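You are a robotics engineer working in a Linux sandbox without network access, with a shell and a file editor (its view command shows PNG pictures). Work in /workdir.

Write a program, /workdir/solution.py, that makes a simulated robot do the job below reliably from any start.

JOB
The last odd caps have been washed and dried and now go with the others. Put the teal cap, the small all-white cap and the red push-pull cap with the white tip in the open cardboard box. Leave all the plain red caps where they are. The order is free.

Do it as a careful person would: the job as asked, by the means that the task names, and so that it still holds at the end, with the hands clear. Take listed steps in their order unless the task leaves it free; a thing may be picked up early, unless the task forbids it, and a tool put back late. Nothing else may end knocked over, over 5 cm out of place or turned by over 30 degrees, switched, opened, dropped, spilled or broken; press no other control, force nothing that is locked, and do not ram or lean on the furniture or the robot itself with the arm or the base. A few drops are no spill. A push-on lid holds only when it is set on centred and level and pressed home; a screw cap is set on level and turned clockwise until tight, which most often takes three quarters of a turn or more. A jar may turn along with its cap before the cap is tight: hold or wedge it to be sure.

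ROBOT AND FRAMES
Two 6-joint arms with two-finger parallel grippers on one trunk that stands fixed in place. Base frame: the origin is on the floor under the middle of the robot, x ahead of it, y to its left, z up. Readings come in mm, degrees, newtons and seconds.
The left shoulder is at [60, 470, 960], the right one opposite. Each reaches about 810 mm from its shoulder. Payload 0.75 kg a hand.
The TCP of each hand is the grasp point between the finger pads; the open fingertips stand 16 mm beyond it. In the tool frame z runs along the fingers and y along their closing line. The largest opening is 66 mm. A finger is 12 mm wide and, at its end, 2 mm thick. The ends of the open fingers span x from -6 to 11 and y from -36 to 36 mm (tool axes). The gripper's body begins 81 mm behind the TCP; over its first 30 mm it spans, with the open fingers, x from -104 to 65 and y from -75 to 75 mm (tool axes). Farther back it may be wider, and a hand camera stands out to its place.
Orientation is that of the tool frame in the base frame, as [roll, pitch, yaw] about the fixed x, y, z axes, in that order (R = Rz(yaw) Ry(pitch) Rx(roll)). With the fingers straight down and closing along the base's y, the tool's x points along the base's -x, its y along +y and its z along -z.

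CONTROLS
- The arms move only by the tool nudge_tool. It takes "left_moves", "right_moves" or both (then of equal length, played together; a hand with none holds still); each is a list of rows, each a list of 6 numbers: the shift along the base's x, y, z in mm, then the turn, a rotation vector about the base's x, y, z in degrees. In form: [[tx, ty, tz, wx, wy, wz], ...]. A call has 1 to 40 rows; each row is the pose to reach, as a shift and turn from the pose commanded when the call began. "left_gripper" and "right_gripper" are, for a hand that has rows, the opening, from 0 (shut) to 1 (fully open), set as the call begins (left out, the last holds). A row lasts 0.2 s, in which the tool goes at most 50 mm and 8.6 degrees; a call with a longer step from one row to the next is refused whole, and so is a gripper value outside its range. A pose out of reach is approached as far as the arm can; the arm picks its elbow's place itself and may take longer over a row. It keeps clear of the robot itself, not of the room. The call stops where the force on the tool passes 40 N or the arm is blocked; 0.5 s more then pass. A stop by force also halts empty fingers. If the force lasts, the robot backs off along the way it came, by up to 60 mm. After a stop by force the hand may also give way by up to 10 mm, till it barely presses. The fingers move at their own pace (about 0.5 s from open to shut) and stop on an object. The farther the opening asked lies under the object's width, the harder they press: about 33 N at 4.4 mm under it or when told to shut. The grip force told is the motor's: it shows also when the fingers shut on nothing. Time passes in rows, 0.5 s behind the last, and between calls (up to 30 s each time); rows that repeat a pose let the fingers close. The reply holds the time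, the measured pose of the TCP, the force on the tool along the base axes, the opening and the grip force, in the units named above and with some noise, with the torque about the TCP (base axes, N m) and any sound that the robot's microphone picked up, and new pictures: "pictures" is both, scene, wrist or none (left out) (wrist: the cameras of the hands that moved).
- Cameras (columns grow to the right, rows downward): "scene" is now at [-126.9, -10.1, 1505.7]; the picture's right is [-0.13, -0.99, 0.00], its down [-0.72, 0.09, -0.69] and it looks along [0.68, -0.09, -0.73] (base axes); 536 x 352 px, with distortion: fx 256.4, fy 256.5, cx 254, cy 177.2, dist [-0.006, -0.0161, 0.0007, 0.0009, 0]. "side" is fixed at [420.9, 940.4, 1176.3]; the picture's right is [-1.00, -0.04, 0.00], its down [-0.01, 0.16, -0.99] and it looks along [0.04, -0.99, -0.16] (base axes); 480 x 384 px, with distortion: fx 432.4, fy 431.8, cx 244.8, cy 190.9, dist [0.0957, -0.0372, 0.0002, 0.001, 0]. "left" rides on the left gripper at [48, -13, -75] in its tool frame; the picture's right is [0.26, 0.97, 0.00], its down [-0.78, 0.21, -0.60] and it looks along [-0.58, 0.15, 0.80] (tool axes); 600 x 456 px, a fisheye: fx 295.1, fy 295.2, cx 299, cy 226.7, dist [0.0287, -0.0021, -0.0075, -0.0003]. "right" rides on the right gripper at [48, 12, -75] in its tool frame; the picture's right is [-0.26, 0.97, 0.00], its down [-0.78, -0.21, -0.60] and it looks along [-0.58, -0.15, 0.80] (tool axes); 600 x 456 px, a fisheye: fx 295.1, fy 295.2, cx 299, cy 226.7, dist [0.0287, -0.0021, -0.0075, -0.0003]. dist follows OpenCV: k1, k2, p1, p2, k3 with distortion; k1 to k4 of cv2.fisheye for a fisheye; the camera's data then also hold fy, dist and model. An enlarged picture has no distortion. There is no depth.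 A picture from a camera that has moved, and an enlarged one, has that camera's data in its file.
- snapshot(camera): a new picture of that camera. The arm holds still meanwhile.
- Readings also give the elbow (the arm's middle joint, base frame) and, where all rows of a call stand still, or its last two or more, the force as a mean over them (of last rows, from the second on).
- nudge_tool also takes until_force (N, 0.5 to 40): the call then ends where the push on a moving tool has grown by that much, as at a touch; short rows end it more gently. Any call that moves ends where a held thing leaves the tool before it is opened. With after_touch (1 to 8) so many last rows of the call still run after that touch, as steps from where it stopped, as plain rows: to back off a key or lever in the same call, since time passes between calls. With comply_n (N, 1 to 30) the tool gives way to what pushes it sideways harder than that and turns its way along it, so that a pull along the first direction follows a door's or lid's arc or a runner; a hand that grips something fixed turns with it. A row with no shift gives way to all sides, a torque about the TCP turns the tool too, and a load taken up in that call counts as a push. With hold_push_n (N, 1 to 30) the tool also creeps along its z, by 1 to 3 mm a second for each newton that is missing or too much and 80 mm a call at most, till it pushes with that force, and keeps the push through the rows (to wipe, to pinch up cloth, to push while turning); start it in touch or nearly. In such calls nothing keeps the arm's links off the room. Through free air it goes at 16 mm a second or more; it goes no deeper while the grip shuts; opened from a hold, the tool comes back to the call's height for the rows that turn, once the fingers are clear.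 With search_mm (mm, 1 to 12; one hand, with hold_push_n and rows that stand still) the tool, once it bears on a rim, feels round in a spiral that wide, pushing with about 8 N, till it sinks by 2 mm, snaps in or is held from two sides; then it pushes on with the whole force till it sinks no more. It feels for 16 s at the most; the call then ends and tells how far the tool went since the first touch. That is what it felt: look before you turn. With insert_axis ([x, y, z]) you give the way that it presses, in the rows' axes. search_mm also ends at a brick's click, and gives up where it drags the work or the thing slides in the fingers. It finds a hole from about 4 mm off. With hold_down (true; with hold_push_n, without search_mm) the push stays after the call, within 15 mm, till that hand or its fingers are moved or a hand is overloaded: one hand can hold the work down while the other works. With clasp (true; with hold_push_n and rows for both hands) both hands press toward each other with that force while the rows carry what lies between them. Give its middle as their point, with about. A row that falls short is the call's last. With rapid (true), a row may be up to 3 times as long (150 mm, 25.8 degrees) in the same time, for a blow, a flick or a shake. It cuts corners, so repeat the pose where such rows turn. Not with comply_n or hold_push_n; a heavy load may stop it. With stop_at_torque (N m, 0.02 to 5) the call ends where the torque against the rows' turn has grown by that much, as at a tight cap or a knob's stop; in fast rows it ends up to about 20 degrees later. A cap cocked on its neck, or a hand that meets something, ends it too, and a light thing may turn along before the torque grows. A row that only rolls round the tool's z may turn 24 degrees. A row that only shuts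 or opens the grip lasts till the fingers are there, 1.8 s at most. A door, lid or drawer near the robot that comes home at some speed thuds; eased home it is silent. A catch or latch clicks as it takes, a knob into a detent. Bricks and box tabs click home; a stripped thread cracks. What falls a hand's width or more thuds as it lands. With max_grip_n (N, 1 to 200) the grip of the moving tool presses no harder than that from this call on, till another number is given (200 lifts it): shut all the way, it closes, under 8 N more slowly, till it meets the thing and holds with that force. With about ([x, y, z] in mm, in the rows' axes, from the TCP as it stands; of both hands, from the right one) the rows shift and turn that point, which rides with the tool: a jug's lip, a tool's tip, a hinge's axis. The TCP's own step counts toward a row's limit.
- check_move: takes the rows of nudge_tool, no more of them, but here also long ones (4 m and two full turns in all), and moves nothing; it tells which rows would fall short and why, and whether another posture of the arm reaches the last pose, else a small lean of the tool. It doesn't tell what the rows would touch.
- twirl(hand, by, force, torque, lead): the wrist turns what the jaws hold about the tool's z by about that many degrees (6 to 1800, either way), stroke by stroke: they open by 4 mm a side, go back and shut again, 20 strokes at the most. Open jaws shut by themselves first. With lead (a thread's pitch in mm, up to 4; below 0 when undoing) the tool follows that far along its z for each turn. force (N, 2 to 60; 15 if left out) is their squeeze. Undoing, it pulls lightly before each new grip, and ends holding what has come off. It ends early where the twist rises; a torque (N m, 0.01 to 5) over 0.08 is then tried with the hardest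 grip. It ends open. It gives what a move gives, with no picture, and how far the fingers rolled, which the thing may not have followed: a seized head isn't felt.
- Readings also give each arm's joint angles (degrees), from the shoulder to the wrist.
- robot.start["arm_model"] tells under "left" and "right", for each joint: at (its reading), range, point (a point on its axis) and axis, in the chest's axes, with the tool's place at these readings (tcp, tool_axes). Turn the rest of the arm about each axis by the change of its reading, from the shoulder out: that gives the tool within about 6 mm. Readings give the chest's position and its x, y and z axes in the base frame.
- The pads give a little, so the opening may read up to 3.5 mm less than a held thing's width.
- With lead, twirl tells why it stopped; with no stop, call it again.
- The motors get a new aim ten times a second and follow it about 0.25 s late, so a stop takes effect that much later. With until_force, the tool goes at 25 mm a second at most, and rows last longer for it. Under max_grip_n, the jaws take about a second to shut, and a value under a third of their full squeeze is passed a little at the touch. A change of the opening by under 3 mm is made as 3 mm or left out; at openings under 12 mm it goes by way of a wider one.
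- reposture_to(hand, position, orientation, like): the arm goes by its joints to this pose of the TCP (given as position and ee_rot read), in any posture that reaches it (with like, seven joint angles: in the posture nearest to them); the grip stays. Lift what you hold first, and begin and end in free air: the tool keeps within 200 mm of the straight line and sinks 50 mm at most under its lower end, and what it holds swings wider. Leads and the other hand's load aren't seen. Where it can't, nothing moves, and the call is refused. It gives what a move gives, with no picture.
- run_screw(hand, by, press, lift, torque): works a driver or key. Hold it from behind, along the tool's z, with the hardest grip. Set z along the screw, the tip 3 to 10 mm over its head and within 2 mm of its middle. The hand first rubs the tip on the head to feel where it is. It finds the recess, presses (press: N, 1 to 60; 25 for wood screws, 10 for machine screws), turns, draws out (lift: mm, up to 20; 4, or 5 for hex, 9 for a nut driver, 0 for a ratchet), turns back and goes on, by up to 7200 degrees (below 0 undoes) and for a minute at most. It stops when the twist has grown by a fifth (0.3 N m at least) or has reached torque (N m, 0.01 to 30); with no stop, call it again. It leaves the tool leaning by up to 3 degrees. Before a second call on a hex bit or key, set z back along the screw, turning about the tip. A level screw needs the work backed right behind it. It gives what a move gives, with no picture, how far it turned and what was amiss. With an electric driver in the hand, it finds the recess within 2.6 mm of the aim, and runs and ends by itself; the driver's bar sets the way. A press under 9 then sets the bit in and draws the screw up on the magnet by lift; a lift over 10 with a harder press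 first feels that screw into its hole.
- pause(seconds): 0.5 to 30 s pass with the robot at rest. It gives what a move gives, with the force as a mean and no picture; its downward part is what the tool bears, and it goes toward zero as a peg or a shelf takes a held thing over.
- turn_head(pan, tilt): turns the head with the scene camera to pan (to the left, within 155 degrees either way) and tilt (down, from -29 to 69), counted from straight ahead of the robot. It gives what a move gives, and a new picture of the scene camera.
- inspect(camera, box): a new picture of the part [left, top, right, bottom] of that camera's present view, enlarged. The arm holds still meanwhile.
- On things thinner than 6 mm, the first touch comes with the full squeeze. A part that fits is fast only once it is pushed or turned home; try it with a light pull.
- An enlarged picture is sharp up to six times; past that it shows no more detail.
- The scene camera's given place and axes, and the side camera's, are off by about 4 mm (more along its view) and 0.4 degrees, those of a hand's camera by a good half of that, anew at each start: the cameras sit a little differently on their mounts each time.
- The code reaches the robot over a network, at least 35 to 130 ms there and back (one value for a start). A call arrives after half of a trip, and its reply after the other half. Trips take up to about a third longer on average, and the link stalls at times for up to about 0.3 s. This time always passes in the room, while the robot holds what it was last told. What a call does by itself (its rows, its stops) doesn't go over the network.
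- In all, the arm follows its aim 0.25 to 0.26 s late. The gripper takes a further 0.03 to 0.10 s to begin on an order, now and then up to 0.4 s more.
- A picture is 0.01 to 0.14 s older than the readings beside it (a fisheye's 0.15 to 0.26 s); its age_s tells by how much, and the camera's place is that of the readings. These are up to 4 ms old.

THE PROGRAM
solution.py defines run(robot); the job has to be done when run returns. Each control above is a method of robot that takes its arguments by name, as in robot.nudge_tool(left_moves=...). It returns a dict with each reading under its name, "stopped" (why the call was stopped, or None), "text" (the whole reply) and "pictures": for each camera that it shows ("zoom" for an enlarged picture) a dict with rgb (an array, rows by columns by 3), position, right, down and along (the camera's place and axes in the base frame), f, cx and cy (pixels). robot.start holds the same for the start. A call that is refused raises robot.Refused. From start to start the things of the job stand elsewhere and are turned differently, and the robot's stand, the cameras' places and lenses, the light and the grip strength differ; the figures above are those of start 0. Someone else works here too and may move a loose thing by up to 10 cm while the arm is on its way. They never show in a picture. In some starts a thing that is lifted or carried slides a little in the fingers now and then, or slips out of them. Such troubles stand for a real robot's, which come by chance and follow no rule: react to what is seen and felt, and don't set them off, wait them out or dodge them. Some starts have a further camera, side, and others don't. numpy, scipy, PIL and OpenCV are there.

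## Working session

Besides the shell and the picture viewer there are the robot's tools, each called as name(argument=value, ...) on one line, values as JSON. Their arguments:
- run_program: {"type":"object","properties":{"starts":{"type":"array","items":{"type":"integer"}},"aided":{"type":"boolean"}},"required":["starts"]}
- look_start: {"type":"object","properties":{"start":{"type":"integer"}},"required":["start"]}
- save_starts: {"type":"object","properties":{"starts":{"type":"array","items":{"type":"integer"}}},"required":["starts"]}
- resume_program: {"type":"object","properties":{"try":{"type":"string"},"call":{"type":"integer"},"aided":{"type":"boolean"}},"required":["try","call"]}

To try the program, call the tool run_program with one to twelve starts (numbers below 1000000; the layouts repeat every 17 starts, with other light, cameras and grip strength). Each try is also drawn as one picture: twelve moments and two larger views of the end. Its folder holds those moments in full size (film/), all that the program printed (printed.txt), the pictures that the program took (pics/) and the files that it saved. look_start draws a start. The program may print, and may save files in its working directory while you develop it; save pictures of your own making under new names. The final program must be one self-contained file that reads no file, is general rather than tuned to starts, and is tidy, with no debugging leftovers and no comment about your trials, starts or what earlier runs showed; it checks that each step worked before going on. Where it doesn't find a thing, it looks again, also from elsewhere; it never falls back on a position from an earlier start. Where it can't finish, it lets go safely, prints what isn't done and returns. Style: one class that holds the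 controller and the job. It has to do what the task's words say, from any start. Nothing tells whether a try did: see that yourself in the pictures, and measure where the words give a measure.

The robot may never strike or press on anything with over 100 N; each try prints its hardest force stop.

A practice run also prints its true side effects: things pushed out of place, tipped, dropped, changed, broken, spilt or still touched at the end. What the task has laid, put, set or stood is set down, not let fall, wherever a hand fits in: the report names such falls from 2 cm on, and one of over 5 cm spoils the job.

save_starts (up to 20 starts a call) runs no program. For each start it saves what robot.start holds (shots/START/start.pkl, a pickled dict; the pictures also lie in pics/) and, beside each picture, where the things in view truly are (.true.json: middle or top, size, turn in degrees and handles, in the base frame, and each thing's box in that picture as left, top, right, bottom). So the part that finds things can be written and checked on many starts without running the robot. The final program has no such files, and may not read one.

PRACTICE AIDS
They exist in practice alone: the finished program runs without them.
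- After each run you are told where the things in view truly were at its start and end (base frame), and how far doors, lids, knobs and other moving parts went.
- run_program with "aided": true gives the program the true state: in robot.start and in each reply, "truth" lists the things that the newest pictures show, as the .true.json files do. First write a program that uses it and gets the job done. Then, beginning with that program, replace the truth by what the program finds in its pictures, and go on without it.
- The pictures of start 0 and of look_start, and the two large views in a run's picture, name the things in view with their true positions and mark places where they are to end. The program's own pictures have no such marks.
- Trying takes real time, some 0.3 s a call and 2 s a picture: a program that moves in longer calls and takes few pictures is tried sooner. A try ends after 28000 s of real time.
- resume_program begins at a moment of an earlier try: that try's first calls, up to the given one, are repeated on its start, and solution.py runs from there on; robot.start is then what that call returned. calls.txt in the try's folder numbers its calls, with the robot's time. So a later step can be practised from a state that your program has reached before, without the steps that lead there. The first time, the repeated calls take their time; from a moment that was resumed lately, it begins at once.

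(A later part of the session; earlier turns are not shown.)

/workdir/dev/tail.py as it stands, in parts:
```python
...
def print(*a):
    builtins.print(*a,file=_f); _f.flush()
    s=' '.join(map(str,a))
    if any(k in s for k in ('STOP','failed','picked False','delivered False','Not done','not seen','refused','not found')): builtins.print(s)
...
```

View /workdir/dev/final_inside.png

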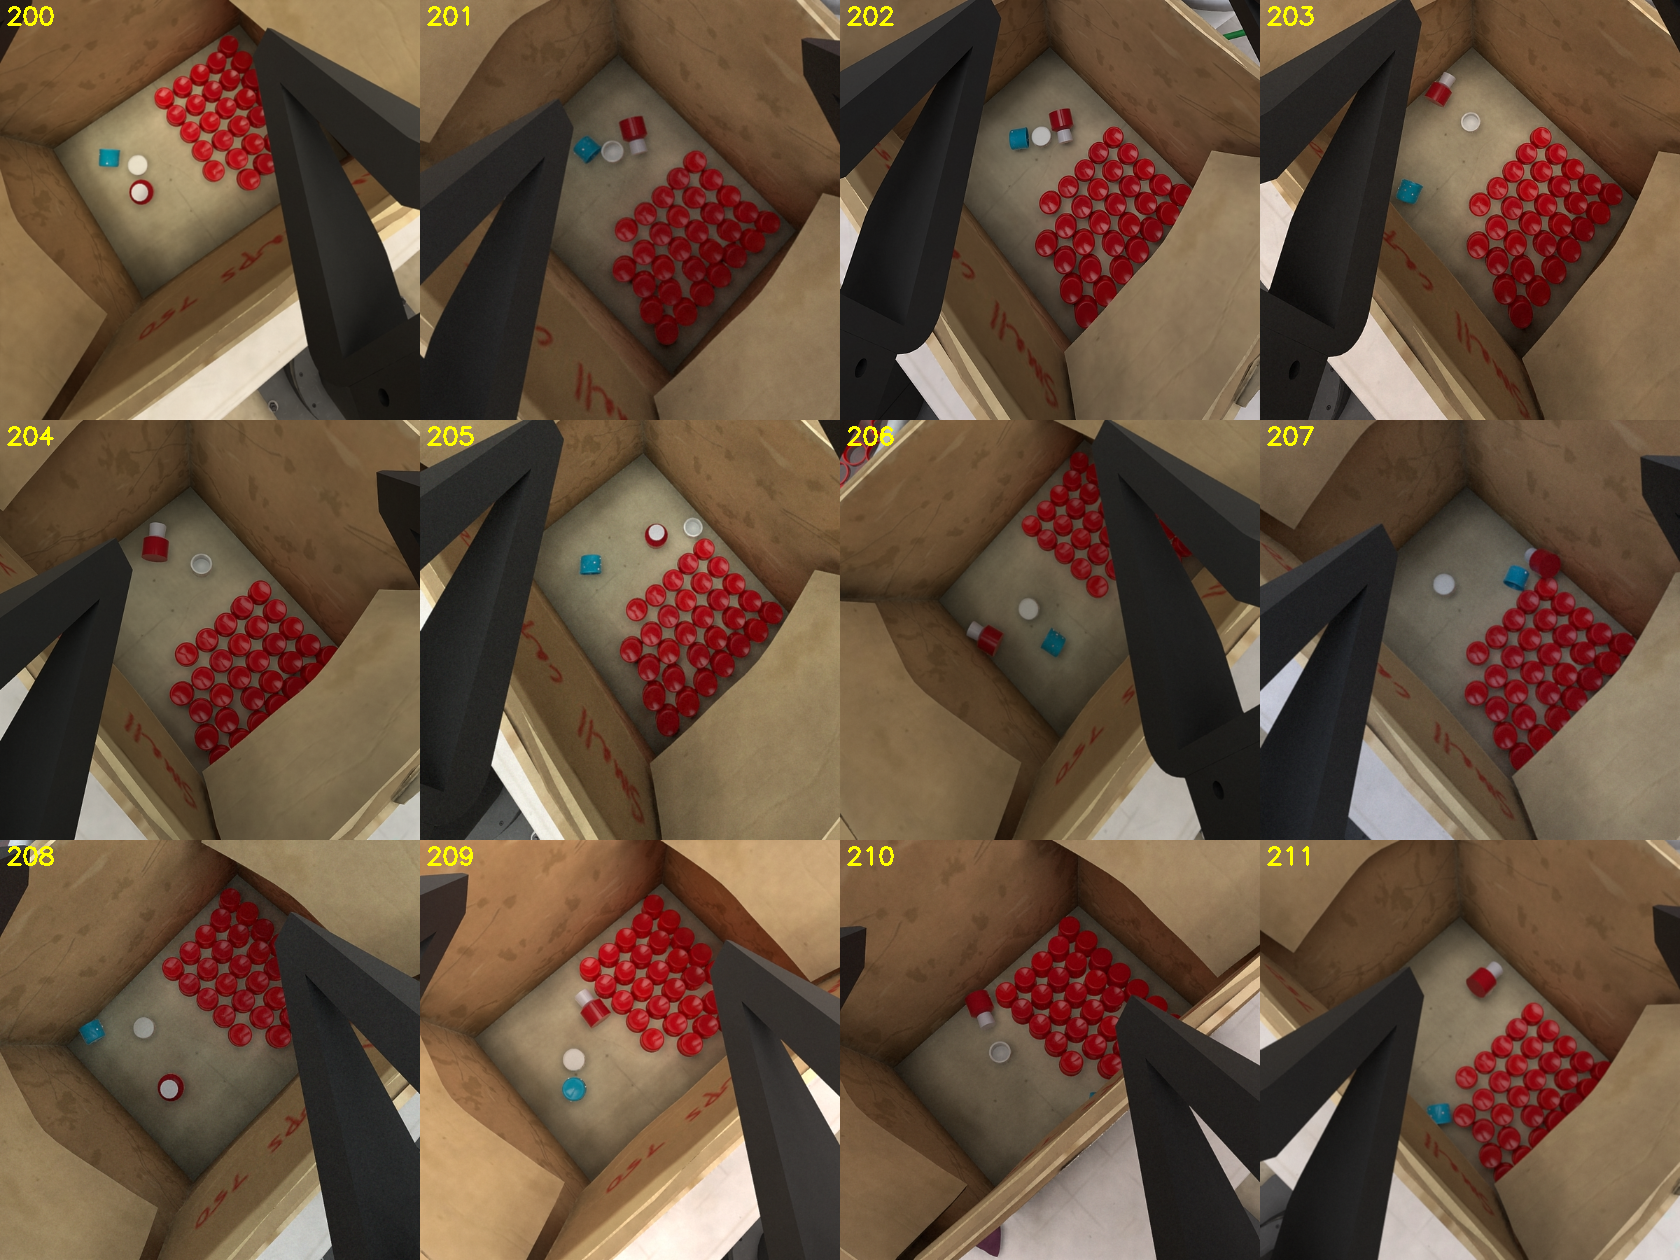

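run_program(starts=[212,213,214,215,216,5217,5318,5419,5520,5621,5722,5823])

```text
start 212: the program ran to its end; ended at 195 s after 109 calls; force stops 0; side effects: none; picture: runs/018_start212/film.png
truly, at the start (base frame, mm): brown bottle cap middle [430.0, 90.0, 728.0], turned 180.0 degrees; cardboard box middle [601.0, 5.0, 867.0], turned 180.0 degrees; washed bottle cap middle [382.0, -94.0, 730.0], turned 99.0 degrees; push-pull cap middle [457.0, -124.0, 739.0], turned -5.0 degrees; marked box flap middle [524.0, 19.0, 955.0], turned to -0.0 degrees (shut 75.0, open 170.0); back box flap middle [614.0, -105.0, 962.0], turned to -0.0 degrees (shut 75.0, open 170.0)
truly, at the end (base frame, mm): brown bottle cap middle [647.0, 62.0, 732.0], turned -22.0 degrees; cardboard box middle [601.0, 5.0, 867.0], turned 180.0 degrees; washed bottle cap middle [657.0, 118.0, 736.0], turned 87.0 degrees; push-pull cap middle [536.0, 119.0, 738.0], turned -99.0 degrees
truly, parts that move: marked box flap turns from 75 (shut) to 170 (open) degrees: -0 at the start, -0 to -0 on the way, -0 at the end; back box flap turns from 75 (shut) to 170 (open) degrees: -0 at the start, -0 to -0 on the way, -0 at the end; front box flap turns from 75 (shut) to 170 (open) degrees: -0 at the start, -0 to -0 on the way, -0 at the end; outer box flap turns from 250 (shut) to 0 (open) degrees: -0 at the start, -0 to -0 on the way, -0 at the end; green bucket handle turns from 0 (shut) to 256 (open) degrees: -0 at the start, -0 to -0 on the way, -0 at the end
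The push-pull cap is in the box.
The teal cap is in the box.
The all-white cap is in the box.

start 213: the program ran to its end; ended at 177 s after 94 calls; force stops 0; side effects: none; picture: runs/018_start213/film.png
truly, at the start (base frame, mm): brown bottle cap middle [380.0, 90.0, 728.0], turned 180.0 degrees; cardboard box middle [551.0, 5.0, 867.0], turned 180.0 degrees; washed bottle cap middle [356.0, -23.0, 730.0], turned 169.0 degrees; push-pull cap middle [403.0, -137.0, 739.0], turned -162.0 degrees; marked box flap middle [474.0, 19.0, 955.0], turned to -0.0 degrees (shut 75.0, open 170.0); back box flap middle [564.0, -105.0, 962.0], turned to -0.0 degrees (shut 75.0, open 170.0)
truly, at the end (base frame, mm): brown bottle cap middle [562.0, 64.0, 732.0], turned 52.0 degrees; cardboard box middle [551.0, 5.0, 867.0], turned 180.0 degrees; washed bottle cap middle [567.0, 41.0, 734.0], turned -170.0 degrees; push-pull cap middle [637.0, 58.0, 738.0], turned -27.0 degrees
truly, parts that move: marked box flap turns from 75 (shut) to 170 (open) degrees: -0 at the start, -0 to -0 on the way, -0 at the end; back box flap turns from 75 (shut) to 170 (open) degrees: -0 at the start, -0 to -0 on the way, -0 at the end; outer box flap turns from 250 (shut) to 0 (open) degrees: -0 at the start, -0 to -0 on the way, -0 at the end; front box flap turns from 75 (shut) to 170 (open) degrees: -0 at the start, -0 to -0 on the way, -0 at the end; green bucket handle turns from 0 (shut) to 256 (open) degrees: -0 at the start, -0 to -0 on the way, -0 at the end
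The push-pull cap is in the box.
The teal cap is in the box.
The all-white cap is in the box.

start 214: the program ran to its end; ended at 169 s after 95 calls; force stops 0; side effects: none; picture: runs/018_start214/film.png
truly, at the start (base frame, mm): brown bottle cap middle [380.0, 90.0, 728.0], turned -180.0 degrees; cardboard box middle [551.0, 5.0, 867.0], turned 180.0 degrees; washed bottle cap middle [347.0, -80.0, 730.0], turned 132.0 degrees; push-pull cap middle [396.0, -125.0, 739.0], turned 90.0 degrees
truly, at the end (base frame, mm): brown bottle cap middle [533.0, 88.0, 732.0], turned 152.0 degrees; cardboard box middle [551.0, 5.0, 867.0], turned 180.0 degrees; washed bottle cap middle [574.0, 73.0, 734.0], turned -23.0 degrees; push-pull cap middle [616.0, 7.0, 743.0], turned 155.0 degrees
truly, parts that move: marked box flap turns from 75 (shut) to 170 (open) degrees: -0 at the start, -0 to -0 on the way, -0 at the end; back box flap turns from 75 (shut) to 170 (open) degrees: -0 at the start, -0 to -0 on the way, -0 at the end; outer box flap turns from 250 (shut) to 0 (open) degrees: -0 at the start, -0 to -0 on the way, -0 at the end; front box flap turns from 75 (shut) to 170 (open) degrees: -0 at the start, -0 to -0 on the way, -0 at the end; green bucket handle turns from 0 (shut) to 256 (open) degrees: -0 at the start, -0 to -0 on the way, -0 at the end
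The push-pull cap is in the box.
The teal cap is in the box.
The all-white cap is in the box.

start 215: the program ran to its end; ended at 207 s after 113 calls; force stops 0; side effects: none; picture: runs/018_start215/film.png
truly, at the start (base frame, mm): brown bottle cap middle [380.0, 40.0, 728.0], turned 180.0 degrees; cardboard box middle [551.0, -45.0, 867.0], turned 180.0 degrees; washed bottle cap middle [336.0, -72.0, 730.0], turned 16.0 degrees; push-pull cap middle [335.0, -121.0, 739.0], turned -121.0 degrees; marked box flap middle [474.0, -31.0, 955.0], turned to -0.0 degrees (shut 75.0, open 170.0); back box flap middle [564.0, -155.0, 962.0], turned to -0.0 degrees (shut 75.0, open 170.0)
truly, at the end (base frame, mm): brown bottle cap middle [599.0, -9.0, 732.0], turned -44.0 degrees; cardboard box middle [551.0, -45.0, 867.0], turned 180.0 degrees; washed bottle cap middle [564.0, 3.0, 737.0], turned 68.0 degrees; push-pull cap middle [615.0, 64.0, 738.0], turned -70.0 degrees
truly, parts that move: marked box flap turns from 75 (shut) to 170 (open) degrees: -0 at the start, -0 to -0 on the way, -0 at the end; back box flap turns from 75 (shut) to 170 (open) degrees: -0 at the start, -0 to -0 on the way, -0 at the end; front box flap turns from 75 (shut) to 170 (open) degrees: -0 at the start, -0 to -0 on the way, -0 at the end; outer box flap turns from 250 (shut) to 0 (open) degrees: -0 at the start, -0 to -0 on the way, -0 at the end; green bucket handle turns from 0 (shut) to 256 (open) degrees: -0 at the start, -0 to -0 on the way, -0 at the end
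The push-pull cap is in the box.
The teal cap is in the box.
The all-white cap is in the box.

start 216: the program ran to its end; ended at 193 s after 108 calls; force stops 0; side effects: none; picture: runs/018_start216/film.png
truly, at the start (base frame, mm): brown bottle cap middle [430.0, 90.0, 728.0], turned 180.0 degrees; cardboard box middle [601.0, 5.0, 867.0], turned 180.0 degrees; washed bottle cap middle [418.0, -52.0, 730.0], turned -178.0 degrees; push-pull cap middle [393.0, -134.0, 739.0], turned -86.0 degrees; marked box flap middle [524.0, 19.0, 955.0], turned to -0.0 degrees (shut 75.0, open 170.0); back box flap middle [614.0, -105.0, 962.0], turned to -0.0 degrees (shut 75.0, open 170.0)
truly, at the end (base frame, mm): brown bottle cap middle [588.0, 73.0, 732.0], turned 141.0 degrees; cardboard box middle [601.0, 5.0, 867.0], turned 180.0 degrees; washed bottle cap middle [519.0, 117.0, 736.0], turned -7.0 degrees; push-pull cap middle [530.0, -8.0, 738.0], turned -62.0 degrees
truly, parts that move: marked box flap turns from 75 (shut) to 170 (open) degrees: -0 at the start, -0 to -0 on the way, -0 at the end; back box flap turns from 75 (shut) to 170 (open) degrees: -0 at the start, -0 to -0 on the way, -0 at the end; front box flap turns from 75 (shut) to 170 (open) degrees: -0 at the start, -0 to -0 on the way, -0 at the end; outer box flap turns from 250 (shut) to 0 (open) degrees: -0 at the start, -0 to -0 on the way, -0 at the end; green bucket handle turns from 0 (shut) to 256 (open) degrees: -0 at the start, -0 to -0 on the way, -0 at the end; white bucket handle turns from 0 (shut) to 256 (open) degrees: -0 at the start, -0 to -0 on the way, -0 at the end
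The push-pull cap is in the box.
The teal cap is in the box.
The all-white cap is in the box.

start 5217: the program ran to its end; ended at 175 s after 93 calls; force stops 0; side effects: none; picture: runs/018_start5217/film.png
truly, at the start (base frame, mm): brown bottle cap middle [380.0, 90.0, 728.0], turned -180.0 degrees; cardboard box middle [551.0, 5.0, 867.0], turned 180.0 degrees; washed bottle cap middle [346.0, -82.0, 730.0], turned 117.0 degrees; push-pull cap middle [355.0, -131.0, 739.0], turned 63.0 degrees; back box flap middle [564.0, -105.0, 962.0], turned to -0.0 degrees (shut 75.0, open 170.0)
truly, at the end (base frame, mm): brown bottle cap middle [594.0, 54.0, 732.0], turned 150.0 degrees; cardboard box middle [551.0, 5.0, 867.0], turned 180.0 degrees; washed bottle cap middle [623.0, 101.0, 737.0], turned 29.0 degrees; push-pull cap middle [507.0, 61.0, 738.0], turned 125.0 degrees
truly, parts that move: back box flap turns from 75 (shut) to 170 (open) degrees: -0 at the start, -0 to -0 on the way, -0 at the end; marked box flap turns from 75 (shut) to 170 (open) degrees: -0 at the start, -0 to -0 on the way, -0 at the end; outer box flap turns from 250 (shut) to 0 (open) degrees: -0 at the start, -0 to -0 on the way, -0 at the end; front box flap turns from 75 (shut) to 170 (open) degrees: -0 at the start, -0 to -0 on the way, -0 at the end; green bucket handle turns from 0 (shut) to 256 (open) degrees: -0 at the start, -0 to -0 on the way, -0 at the end; white bucket handle turns from 0 (shut) to 256 (open) degrees: -0 at the start, -0 to -0 on the way, -0 at the end
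The push-pull cap is in the box.
The teal cap is in the box.
The all-white cap is in the box.

start 5318: the program ran to its end; ended at 173 s after 96 calls; force stops 0; side effects: none; picture: runs/018_start5318/film.png
truly, at the start (base frame, mm): brown bottle cap middle [380.0, 40.0, 728.0], turned 180.0 degrees; cardboard box middle [551.0, -45.0, 867.0], turned 180.0 degrees; washed bottle cap middle [394.0, -187.0, 730.0], turned 148.0 degrees; push-pull cap middle [344.0, -128.0, 739.0], turned 0.0 degrees; marked box flap middle [474.0, -31.0, 955.0], turned to -0.0 degrees (shut 75.0, open 170.0); back box flap middle [564.0, -155.0, 962.0], turned to -0.0 degrees (shut 75.0, open 170.0)
truly, at the end (base frame, mm): brown bottle cap middle [560.0, 6.0, 732.0], turned -44.0 degrees; cardboard box middle [551.0, -45.0, 867.0], turned 180.0 degrees; washed bottle cap middle [593.0, 69.0, 739.0], turned 25.0 degrees; push-pull cap middle [594.0, -3.0, 738.0], turned -34.0 degrees
truly, parts that move: marked box flap turns from 75 (shut) to 170 (open) degrees: -0 at the start, -0 to -0 on the way, -0 at the end; back box flap turns from 75 (shut) to 170 (open) degrees: -0 at the start, -0 to -0 on the way, -0 at the end; front box flap turns from 75 (shut) to 170 (open) degrees: -0 at the start, -0 to -0 on the way, -0 at the end; outer box flap turns from 250 (shut) to 0 (open) degrees: -0 at the start, -0 to -0 on the way, -0 at the end; green bucket handle turns from 0 (shut) to 256 (open) degrees: -0 at the start, -0 to -0 on the way, -0 at the end; white bucket handle turns from 0 (shut) to 256 (open) degrees: -0 at the start, -0 to -0 on the way, -0 at the end
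The push-pull cap is in the box.
The teal cap is in the box.
The all-white cap is in the box.

start 5419: the program ran to its end; ended at 176 s after 93 calls; force stops 0; side effects: none; picture: runs/018_start5419/film.png
truly, at the start (base frame, mm): brown bottle cap middle [430.0, 140.0, 728.0], turned -180.0 degrees; cardboard box middle [601.0, 55.0, 867.0], turned 180.0 degrees; washed bottle cap middle [444.0, 1.0, 730.0], turned 107.0 degrees; push-pull cap middle [392.0, -49.0, 739.0], turned -168.0 degrees
truly, at the end (base frame, mm): brown bottle cap middle [613.0, 111.0, 732.0], turned 143.0 degrees; cardboard box middle [601.0, 55.0, 867.0], turned -180.0 degrees; washed bottle cap middle [591.0, 108.0, 737.0], turned 94.0 degrees; push-pull cap middle [687.0, 63.0, 738.0], turned 167.0 degrees
truly, parts that move: marked box flap turns from 75 (shut) to 170 (open) degrees: -0 at the start, -0 to -0 on the way, -0 at the end; back box flap turns from 75 (shut) to 170 (open) degrees: -0 at the start, -0 to -0 on the way, -0 at the end; outer box flap turns from 250 (shut) to 0 (open) degrees: -0 at the start, -0 to -0 on the way, -0 at the end; front box flap turns from 75 (shut) to 170 (open) degrees: -0 at the start, -0 to -0 on the way, -0 at the end; green bucket handle turns from 0 (shut) to 256 (open) degrees: -0 at the start, -0 to -0 on the way, -0 at the end
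The push-pull cap is in the box.
The teal cap is in the box.
The all-white cap is in the box.

start 5520: the program ran to its end; ended at 178 s after 97 calls; force stops 0; side effects: none; picture: runs/018_start5520/film.png
truly, at the start (base frame, mm): brown bottle cap middle [430.0, 90.0, 728.0], turned 180.0 degrees; cardboard box middle [601.0, 5.0, 867.0], turned 180.0 degrees; washed bottle cap middle [418.0, -52.0, 730.0], turned -178.0 degrees; push-pull cap middle [393.0, -134.0, 739.0], turned -86.0 degrees; marked box flap middle [524.0, 19.0, 955.0], turned to -0.0 degrees (shut 75.0, open 170.0); back box flap middle [614.0, -105.0, 962.0], turned to -0.0 degrees (shut 75.0, open 170.0)
truly, at the end (base frame, mm): brown bottle cap middle [637.0, 59.0, 732.0], turned -70.0 degrees; cardboard box middle [601.0, 5.0, 867.0], turned 180.0 degrees; washed bottle cap middle [679.0, 99.0, 734.0], turned 69.0 degrees; push-pull cap middle [513.0, -30.0, 738.0], turned -2.0 degrees
truly, parts that move: marked box flap turns from 75 (shut) to 170 (open) degrees: -0 at the start, -0 to -0 on the way, -0 at the end; back box flap turns from 75 (shut) to 170 (open) degrees: -0 at the start, -0 to -0 on the way, -0 at the end; front box flap turns from 75 (shut) to 170 (open) degrees: -0 at the start, -0 to -0 on the way, -0 at the end; outer box flap turns from 250 (shut) to 0 (open) degrees: -0 at the start, -0 to -0 on the way, -0 at the end; green bucket handle turns from 0 (shut) to 256 (open) degrees: -0 at the start, -0 to -0 on the way, -0 at the end; white bucket handle turns from 0 (shut) to 256 (open) degrees: -0 at the start, -0 to -0 on the way, -0 at the end
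The push-pull cap is in the box.
The teal cap is in the box.
The all-white cap is in the box.

start 5621: the program ran to its end; ended at 180 s after 98 calls; force stops 0; side effects: none; picture: runs/018_start5621/film.png
truly, at the start (base frame, mm): brown bottle cap middle [380.0, 40.0, 728.0], turned 180.0 degrees; cardboard box middle [551.0, -45.0, 867.0], turned 180.0 degrees; washed bottle cap middle [336.0, -72.0, 730.0], turned 16.0 degrees; push-pull cap middle [335.0, -121.0, 739.0], turned -121.0 degrees; marked box flap middle [474.0, -31.0, 955.0], turned to -0.0 degrees (shut 75.0, open 170.0); back box flap middle [564.0, -155.0, 962.0], turned to -0.0 degrees (shut 75.0, open 170.0); front box flap middle [566.0, 89.0, 962.0], turned to -0.0 degrees (shut 75.0, open 170.0)
truly, at the end (base frame, mm): brown bottle cap middle [535.0, -44.0, 732.0], turned -60.0 degrees; cardboard box middle [551.0, -45.0, 867.0], turned 180.0 degrees; washed bottle cap middle [579.0, 4.0, 734.0], turned 43.0 degrees; push-pull cap middle [569.0, -38.0, 738.0], turned 1.0 degrees
truly, parts that move: marked box flap turns from 75 (shut) to 170 (open) degrees: -0 at the start, -0 to -0 on the way, -0 at the end; back box flap turns from 75 (shut) to 170 (open) degrees: -0 at the start, -0 to -0 on the way, -0 at the end; front box flap turns from 75 (shut) to 170 (open) degrees: -0 at the start, -0 to -0 on the way, -0 at the end; outer box flap turns from 250 (shut) to 0 (open) degrees: -0 at the start, -0 to -0 on the way, -0 at the end; green bucket handle turns from 0 (shut) to 256 (open) degrees: -0 at the start, -0 to -0 on the way, -0 at the end; white bucket handle turns from 0 (shut) to 256 (open) degrees: -0 at the start, -0 to -0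 on the way, -0 at the end
The push-pull cap is in the box.
The teal cap is in the box.
The all-white cap is in the box.

start 5722: the program ran to its end; ended at 205 s after 110 calls; force stops 0; side effects: none; picture: runs/018_start5722/film.png
truly, at the start (base frame, mm): brown bottle cap middle [380.0, 90.0, 728.0], turned 180.0 degrees; cardboard box middle [551.0, 5.0, 867.0], turned 180.0 degrees; washed bottle cap middle [347.0, -80.0, 730.0], turned 132.0 degrees; push-pull cap middle [396.0, -125.0, 739.0], turned 90.0 degrees; marked box flap middle [474.0, 19.0, 955.0], turned to -0.0 degrees (shut 75.0, open 170.0); back box flap middle [564.0, -105.0, 962.0], turned to -0.0 degrees (shut 75.0, open 170.0)
truly, at the end (base frame, mm): brown bottle cap middle [574.0, 55.0, 732.0], turned 98.0 degrees; cardboard box middle [551.0, 5.0, 867.0], turned 180.0 degrees; washed bottle cap middle [557.0, 73.0, 734.0], turned 127.0 degrees; push-pull cap middle [617.0, 74.0, 738.0], turned 144.0 degrees
truly, parts that move: marked box flap turns from 75 (shut) to 170 (open) degrees: -0 at the start, -0 to -0 on the way, -0 at the end; back box flap turns from 75 (shut) to 170 (open) degrees: -0 at the start, -0 to -0 on the way, -0 at the end; outer box flap turns from 250 (shut) to 0 (open) degrees: -0 at the start, -0 to -0 on the way, -0 at the end; front box flap turns from 75 (shut) to 170 (open) degrees: -0 at the start, -0 to -0 on the way, -0 at the end; green bucket handle turns from 0 (shut) to 256 (open) degrees: -0 at the start, -0 to -0 on the way, -0 at the end
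The push-pull cap is in the box.
The teal cap is in the box.
The all-white cap is in the box.

start 5823: the program ran to its end; ended at 180 s after 91 calls; force stops 0; side effects: none; picture: runs/018_start5823/film.png
truly, at the start (base frame, mm): brown bottle cap middle [380.0, 90.0, 728.0], turned 180.0 degrees; cardboard box middle [551.0, 5.0, 867.0], turned 180.0 degrees; washed bottle cap middle [356.0, -23.0, 730.0], turned 169.0 degrees; push-pull cap middle [403.0, -137.0, 739.0], turned -162.0 degrees; back box flap middle [564.0, -105.0, 962.0], turned to -0.0 degrees (shut 75.0, open 170.0)
truly, at the end (base frame, mm): brown bottle cap middle [593.0, 44.0, 736.0], turned 69.0 degrees; cardboard box middle [551.0, 5.0, 867.0], turned 180.0 degrees; washed bottle cap middle [487.0, 77.0, 734.0], turned -142.0 degrees; push-pull cap middle [590.0, 98.0, 738.0], turned -4.0 degrees
truly, parts that move: back box flap turns from 75 (shut) to 170 (open) degrees: -0 at the start, -0 to -0 on the way, -0 at the end; marked box flap turns from 75 (shut) to 170 (open) degrees: -0 at the start, -0 to -0 on the way, -0 at the end; outer box flap turns from 250 (shut) to 0 (open) degrees: -0 at the start, -0 to -0 on the way, -0 at the end; front box flap turns from 75 (shut) to 170 (open) degrees: -0 at the start, -0 to -0 on the way, -0 at the end; green bucket handle turns from 0 (shut) to 256 (open) degrees: -0 at the start, -0 to -0 on the way, -0 at the end
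The push-pull cap is in the box.
The teal cap is in the box.
The all-white cap is in the box.
```

```bash
cd /workdir && python - <<'E'
import glob,cv2,numpy as np
ims=[]
for s in [212,213,214,215,216,5217,5318,5419,5520,5621,5722,5823]:
    f=sorted(glob.glob(f'runs/018_start{s}/pics/*_zoom.png'))[-1]
    im=cv2.imread(f); im=cv2.resize(im,(420,420))
    cv2.putText(im,str(s),(6,24),0,0.8,(0,255,255),2); ims.append(im)
cv2.imwrite('dev/final_inside2.png',np.vstack([np.hstack(ims[i:i+4]) for i in (0,4,8)]))
ims=[]
for d in sorted(glob.glob('runs/017_start*')+glob.glob('runs/018_start*')):
    im=cv2.imread(d+'/film.png')[600:1000,0:640]; im=cv2.resize(im,(400,250))
    cv2.putText(im,d.split('start')[1],(150,24),0,0.8,(0,255,255),2); ims.append(im)
cv2.imwrite('dev/final_ends.png',np.vstack([np.hstack(ims[i:i+4]) for i in range(0,24,4)]))
E
cmp solution.py sol/main.py && cmp solution.py runs/018_start5823/solution.py && cmp solution.py runs/017_start200/solution.py && echo same; for d in runs/017_start* runs/018_start*; do echo $d $(wc -l < $d/calls.txt) $(grep -c nudge $d/calls.txt); done
```

```text
same
runs/017_start200 96 58
runs/017_start201 96 58
runs/017_start202 95 57
runs/017_start203 90 51
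runs/017_start204 94 56
runs/017_start205 89 51
runs/017_start206 94 56
runs/017_start207 121 67
runs/017_start208 95 57
runs/017_start209 109 63
runs/017_start210 95 57
runs/017_start211 109 63
runs/018_start212 109 65
runs/018_start213 94 56
runs/018_start214 95 57
runs/018_start215 113 68
runs/018_start216 108 62
runs/018_start5217 93 55
runs/018_start5318 96 58
runs/018_start5419 93 55
runs/018_start5520 97 56
runs/018_start5621 98 60
runs/018_start5722 110 64
runs/018_start5823 91 53
```

View /workdir/dev/final_inside2.png

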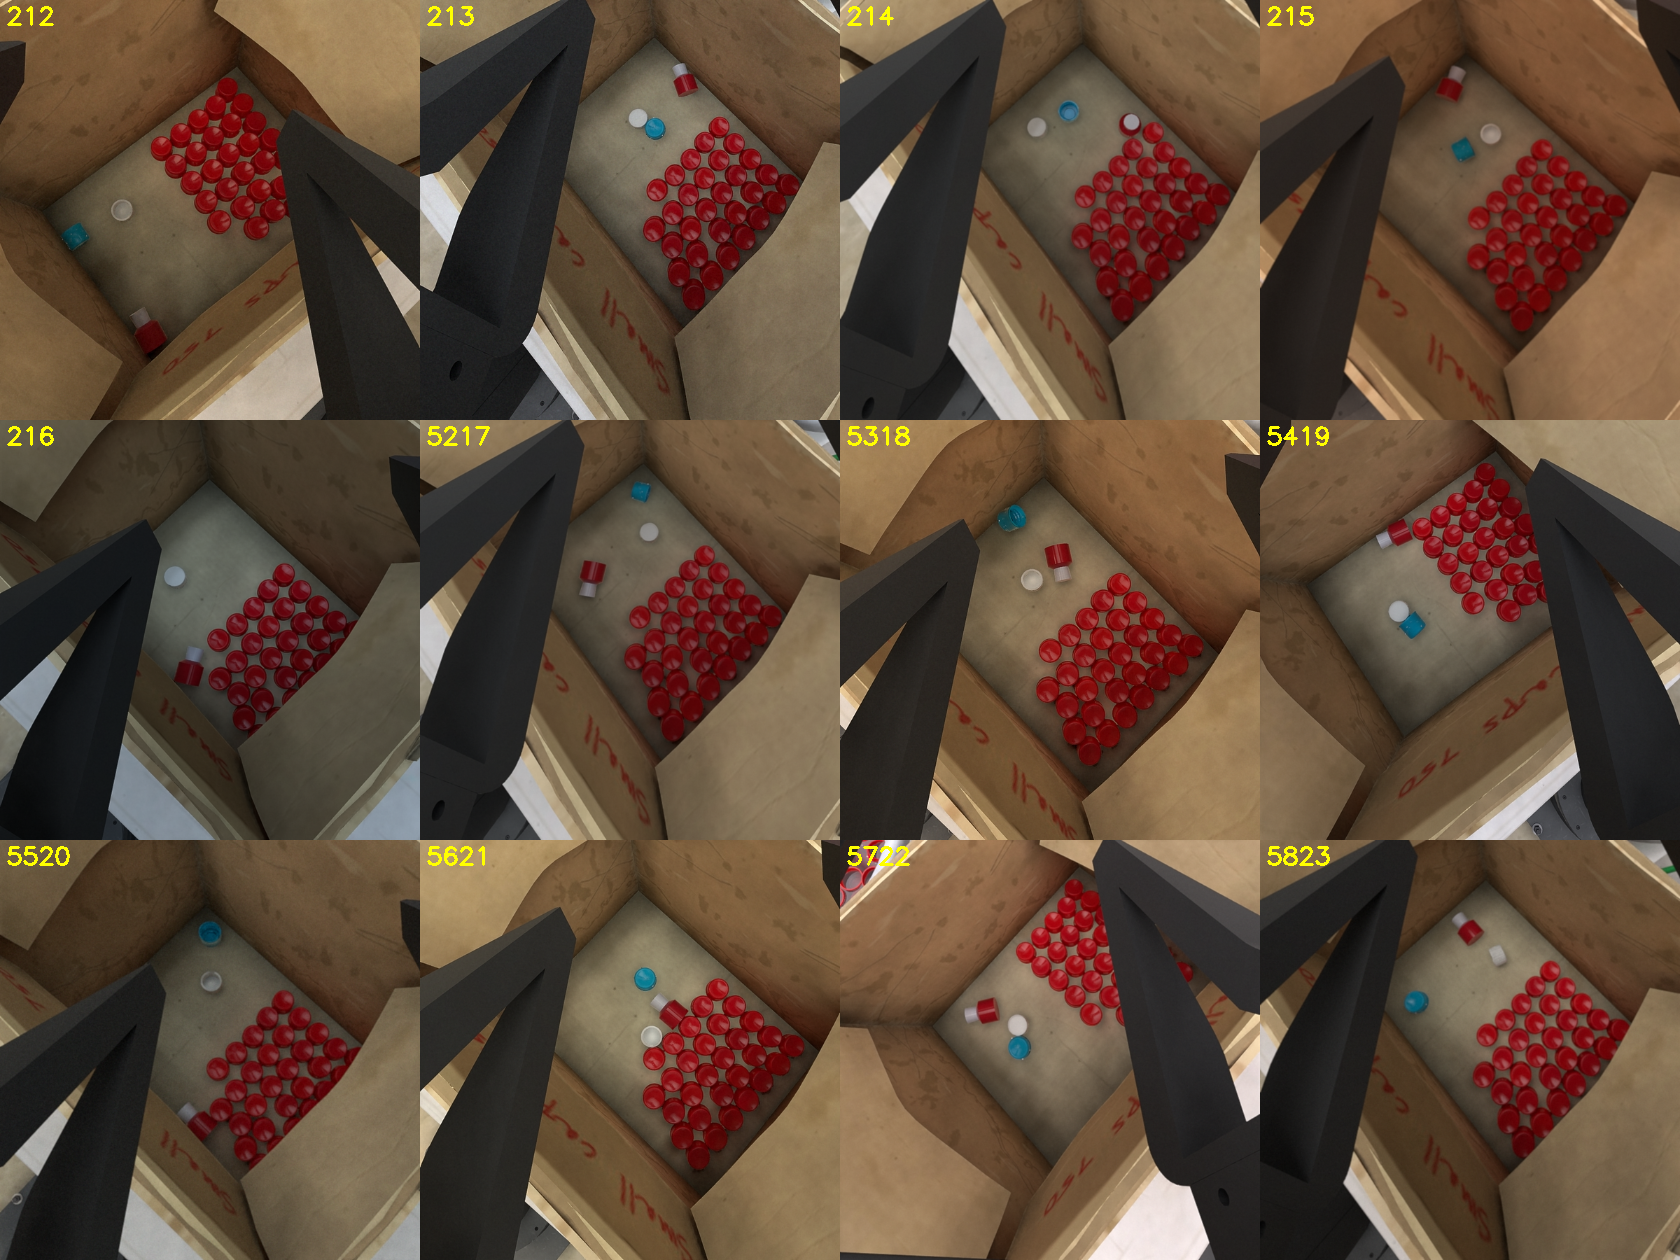

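View /workdir/dev/final_ends.png

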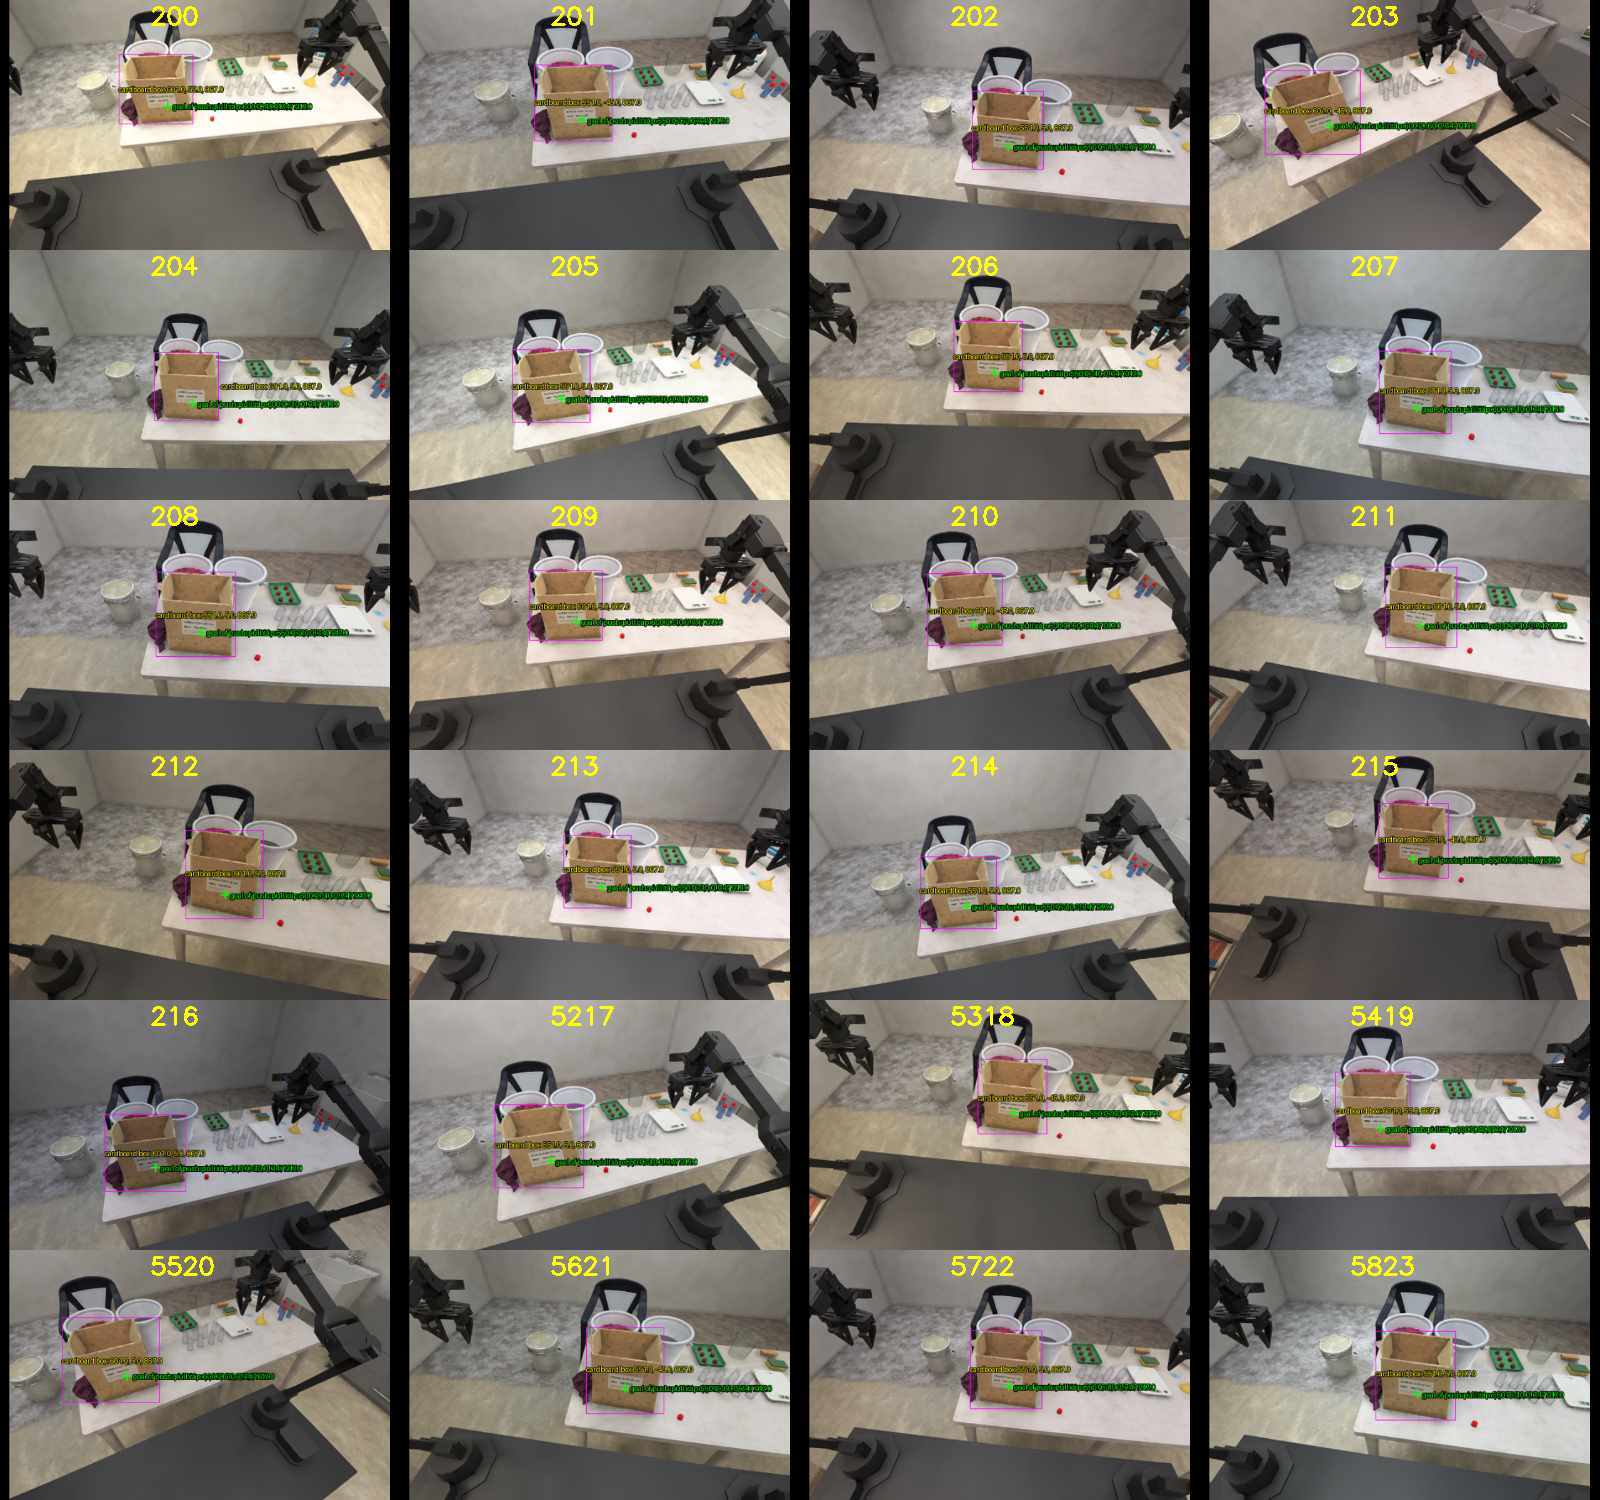

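```bash
cd /workdir && for d in 017_start205 017_start207 017_start209 017_start211 018_start212 018_start215 018_start216 018_start5722; do echo $d; awk '{printf "%s", ($4=="inspect"?"i":($4=="nudge_tool"?"M":"h"))} END{print ""}' runs/$d/calls.txt; done
python - <<'E'
import glob,cv2,json,numpy as np
rows=[]
for d in '017_start207 017_start209 017_start211 018_start212 018_start215 018_start216 018_start5722'.split():
    fs=sorted(glob.glob(f'runs/{d}/pics/*_zoom.json'))
    out=[]
    for f in fs:
        j=json.load(open(f)); p=j['position']
        out.append((f[-13:-10],'H' if p[2]>1400 else ('L' if p[2]>1000 else 'w')))
    print(d,' '.join(a+b for a,b in out))
E
```

```text
017_start205
iMMMiMiiiiiiMMiMiMiMiMMMMMiMiMMMMiMiiiiiMMMiMiMiMiMMMMMiMiMMMMiMiiiiMMiMiMiMiMMMMMiiMMMiM
017_start207
iMMMiMiiiiiiMMMiMiMiMMiiiiiiMMMiMiMiMiMMMMMiMiMMMMiMiiiiiMMMiMiMiMiMMMMMiiMMMiMiiiiiMMMiMiMiMiMMMMMiMiMMMiMiiiiMMMiMMMMiM
017_start209
iMMMMiMiiiiiiMMMiMiMiMiMMMMMiMiMMMMiMiiiiiMMMiMiMiMMMMiiiiiMMiMiMiMiMMMMMiMiMMMMiMiiiiMMMiMMiMiMiMMMMMiiMMMiM
017_start211
MiMMMMiMiiiiiiMMMiMiMiMiMMMMMiMiMMMMiMiiiiiMMMiMiMiMMMMiiiiiMMiMiMiMiMMMMMiMiMMMMiMiiiiMMMiMiMiMiMMMMMiiMMMiM
018_start212
MiMMMMMiMiiiiiiMMMiMiMiMiMMMMMiMiMMMMiMiiiiiMMMiMiMiMiMMMMMiMiMMMMiMiiiiMMMiMiMMMiiiiMMMiMiMiMiMMMMMiMiMMMMiM
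018_start215
MiMMMMiMiiiiiiMMMiMiMiMiMMMMMiMiMMMMiMiiiiiMMMMiMiMiMiMMMMMiMiMMMMiMiiiiMMMiMiMiMMMMiiiiMMMiMiMiMiMMMMMMiMiMMMMiM
018_start216
MiMMMiMiiiiiiMMMiMiMiMiMMMMMiMiMMMMiMiiiiiMMMiMiMiMMMiiiiiMMiMiMiMiMMMMMiMiMMMMiMiiiiMMMiMiMiMiMMMMMiMiMMMiM
018_start5722
MiMMMiMiiiiiiMMMiMiMiMMiMMMMMiMiMMMMiMiiiiiMMMiMiMiMMMMiiiiiMMMiMiMiMiMMMMMiiMMMiMiiiiMMiMiMiMiMMMMMiMMiMMMMiM
017_start207 001H 006L 009H 010H 011H 012H 013H 014H 019H 021w 024w 028H 029H 030H 031H 032H 033H 039H 041w 044w 046w 054H 056H 063L 066H 067H 068H 069H 070H 075H 077w 080w 082w 090H 091H 096L 098H 099H 100H 101H 103H 108H 110w 112w 115w 122H 124H 129L 131H 132H 133H 134H 139L 145L
017_start209 001H 007L 010H 011H 012H 013H 014H 015H 021H 023w 026w 028w 036H 038H 045L 048H 049H 050H 051H 052H 057H 059w 062w 069H 070H 071H 072H 073H 078H 080w 083w 085w 092H 095H 101L 103H 104H 105H 106H 112H 115w 118w 120w 127H 128H 133L
017_start211 002H 009L 012H 013H 014H 015H 016H 017H 023H 025w 028w 030w 038H 040H 047L 050H 051H 052H 053H 054H 059H 061w 064w 071H 072H 073H 074H 075H 079H 082w 084w 086w 094H 096H 103L 105H 106H 107H 108H 114H 116w 118w 120w 128H 129H 134L
018_start212 002H 010L 013H 014H 015H 016H 017H 018H 024H 026w 029w 031w 039H 041H 048L 051H 052H 053H 054H 055H 060H 062w 065w 067w 075H 077H 084L 087H 088H 089H 090H 095H 097w 102H 103H 104H 105H 110H 113w 115w 117w 124H 126H 132L
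018_start215 002H 009L 012H 013H 014H 015H 016H 017H 023H 025w 028w 030w 038H 040H 047L 050H 051H 052H 053H 054H 061H 064w 066w 068w 076H 078H 085L 088H 089H 090H 091H 096H 098w 101w 107H 108H 109H 110H 115H 117w 119w 122w 130H 132H 138L
018_start216 002H 008L 011H 012H 013H 014H 015H 016H 022H 024w 027w 029w 037H 039H 046L 049H 050H 051H 052H 053H 058H 060w 063w 068H 069H 070H 071H 072H 076H 079w 081w 083w 091H 093H 100L 102H 103H 104H 105H 110H 113w 115w 117w 124H 126H 131L
018_start5722 002H 008L 011H 012H 013H 014H 015H 016H 022H 024w 027w 030w 038H 041H 047L 050H 051H 052H 053H 054H 060H 062w 065w 072H 073H 074H 075H 076H 081H 084w 086w 088w 096H 097H 102L 105H 106H 107H 108H 112H 114w 116w 118w 126H 129H 135L
```

```bash
cd /workdir && python - <<'E'
import cv2,numpy as np
sel={'017_start207':['009','021','024','028'],'017_start209':['048','059','062','069'],'017_start211':['050','061','064','071'],
'018_start212':['087','097',None,'102'],'018_start215':['088','098','101','107'],'018_start216':['049','060','063','068'],'018_start5722':['050','062','065','072']}
rows=[]
for d,fs in sel.items():
    r=[]
    for f in fs:
        im=np.zeros((260,260,3),np.uint8) if f is None else cv2.imread(f'runs/{d}/pics/{f}_zoom.png')
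        if f and im is not None and f in (fs[0],fs[3]):
            h,w=im.shape[:2]; im=im[h//2:,w//6:w*5//6]
            im=cv2.resize(im,(400,260))
        else: im=cv2.resize(im,(260,260))
        cv2.putText(im,f"{d.split('start')[1]} {f}",(4,18),0,0.6,(0,255,255),2); r.append(im)
    rows.append(np.hstack(r))
cv2.imwrite('dev/final_retry.png',np.vstack(rows))
E
```

```text
(no output)
```

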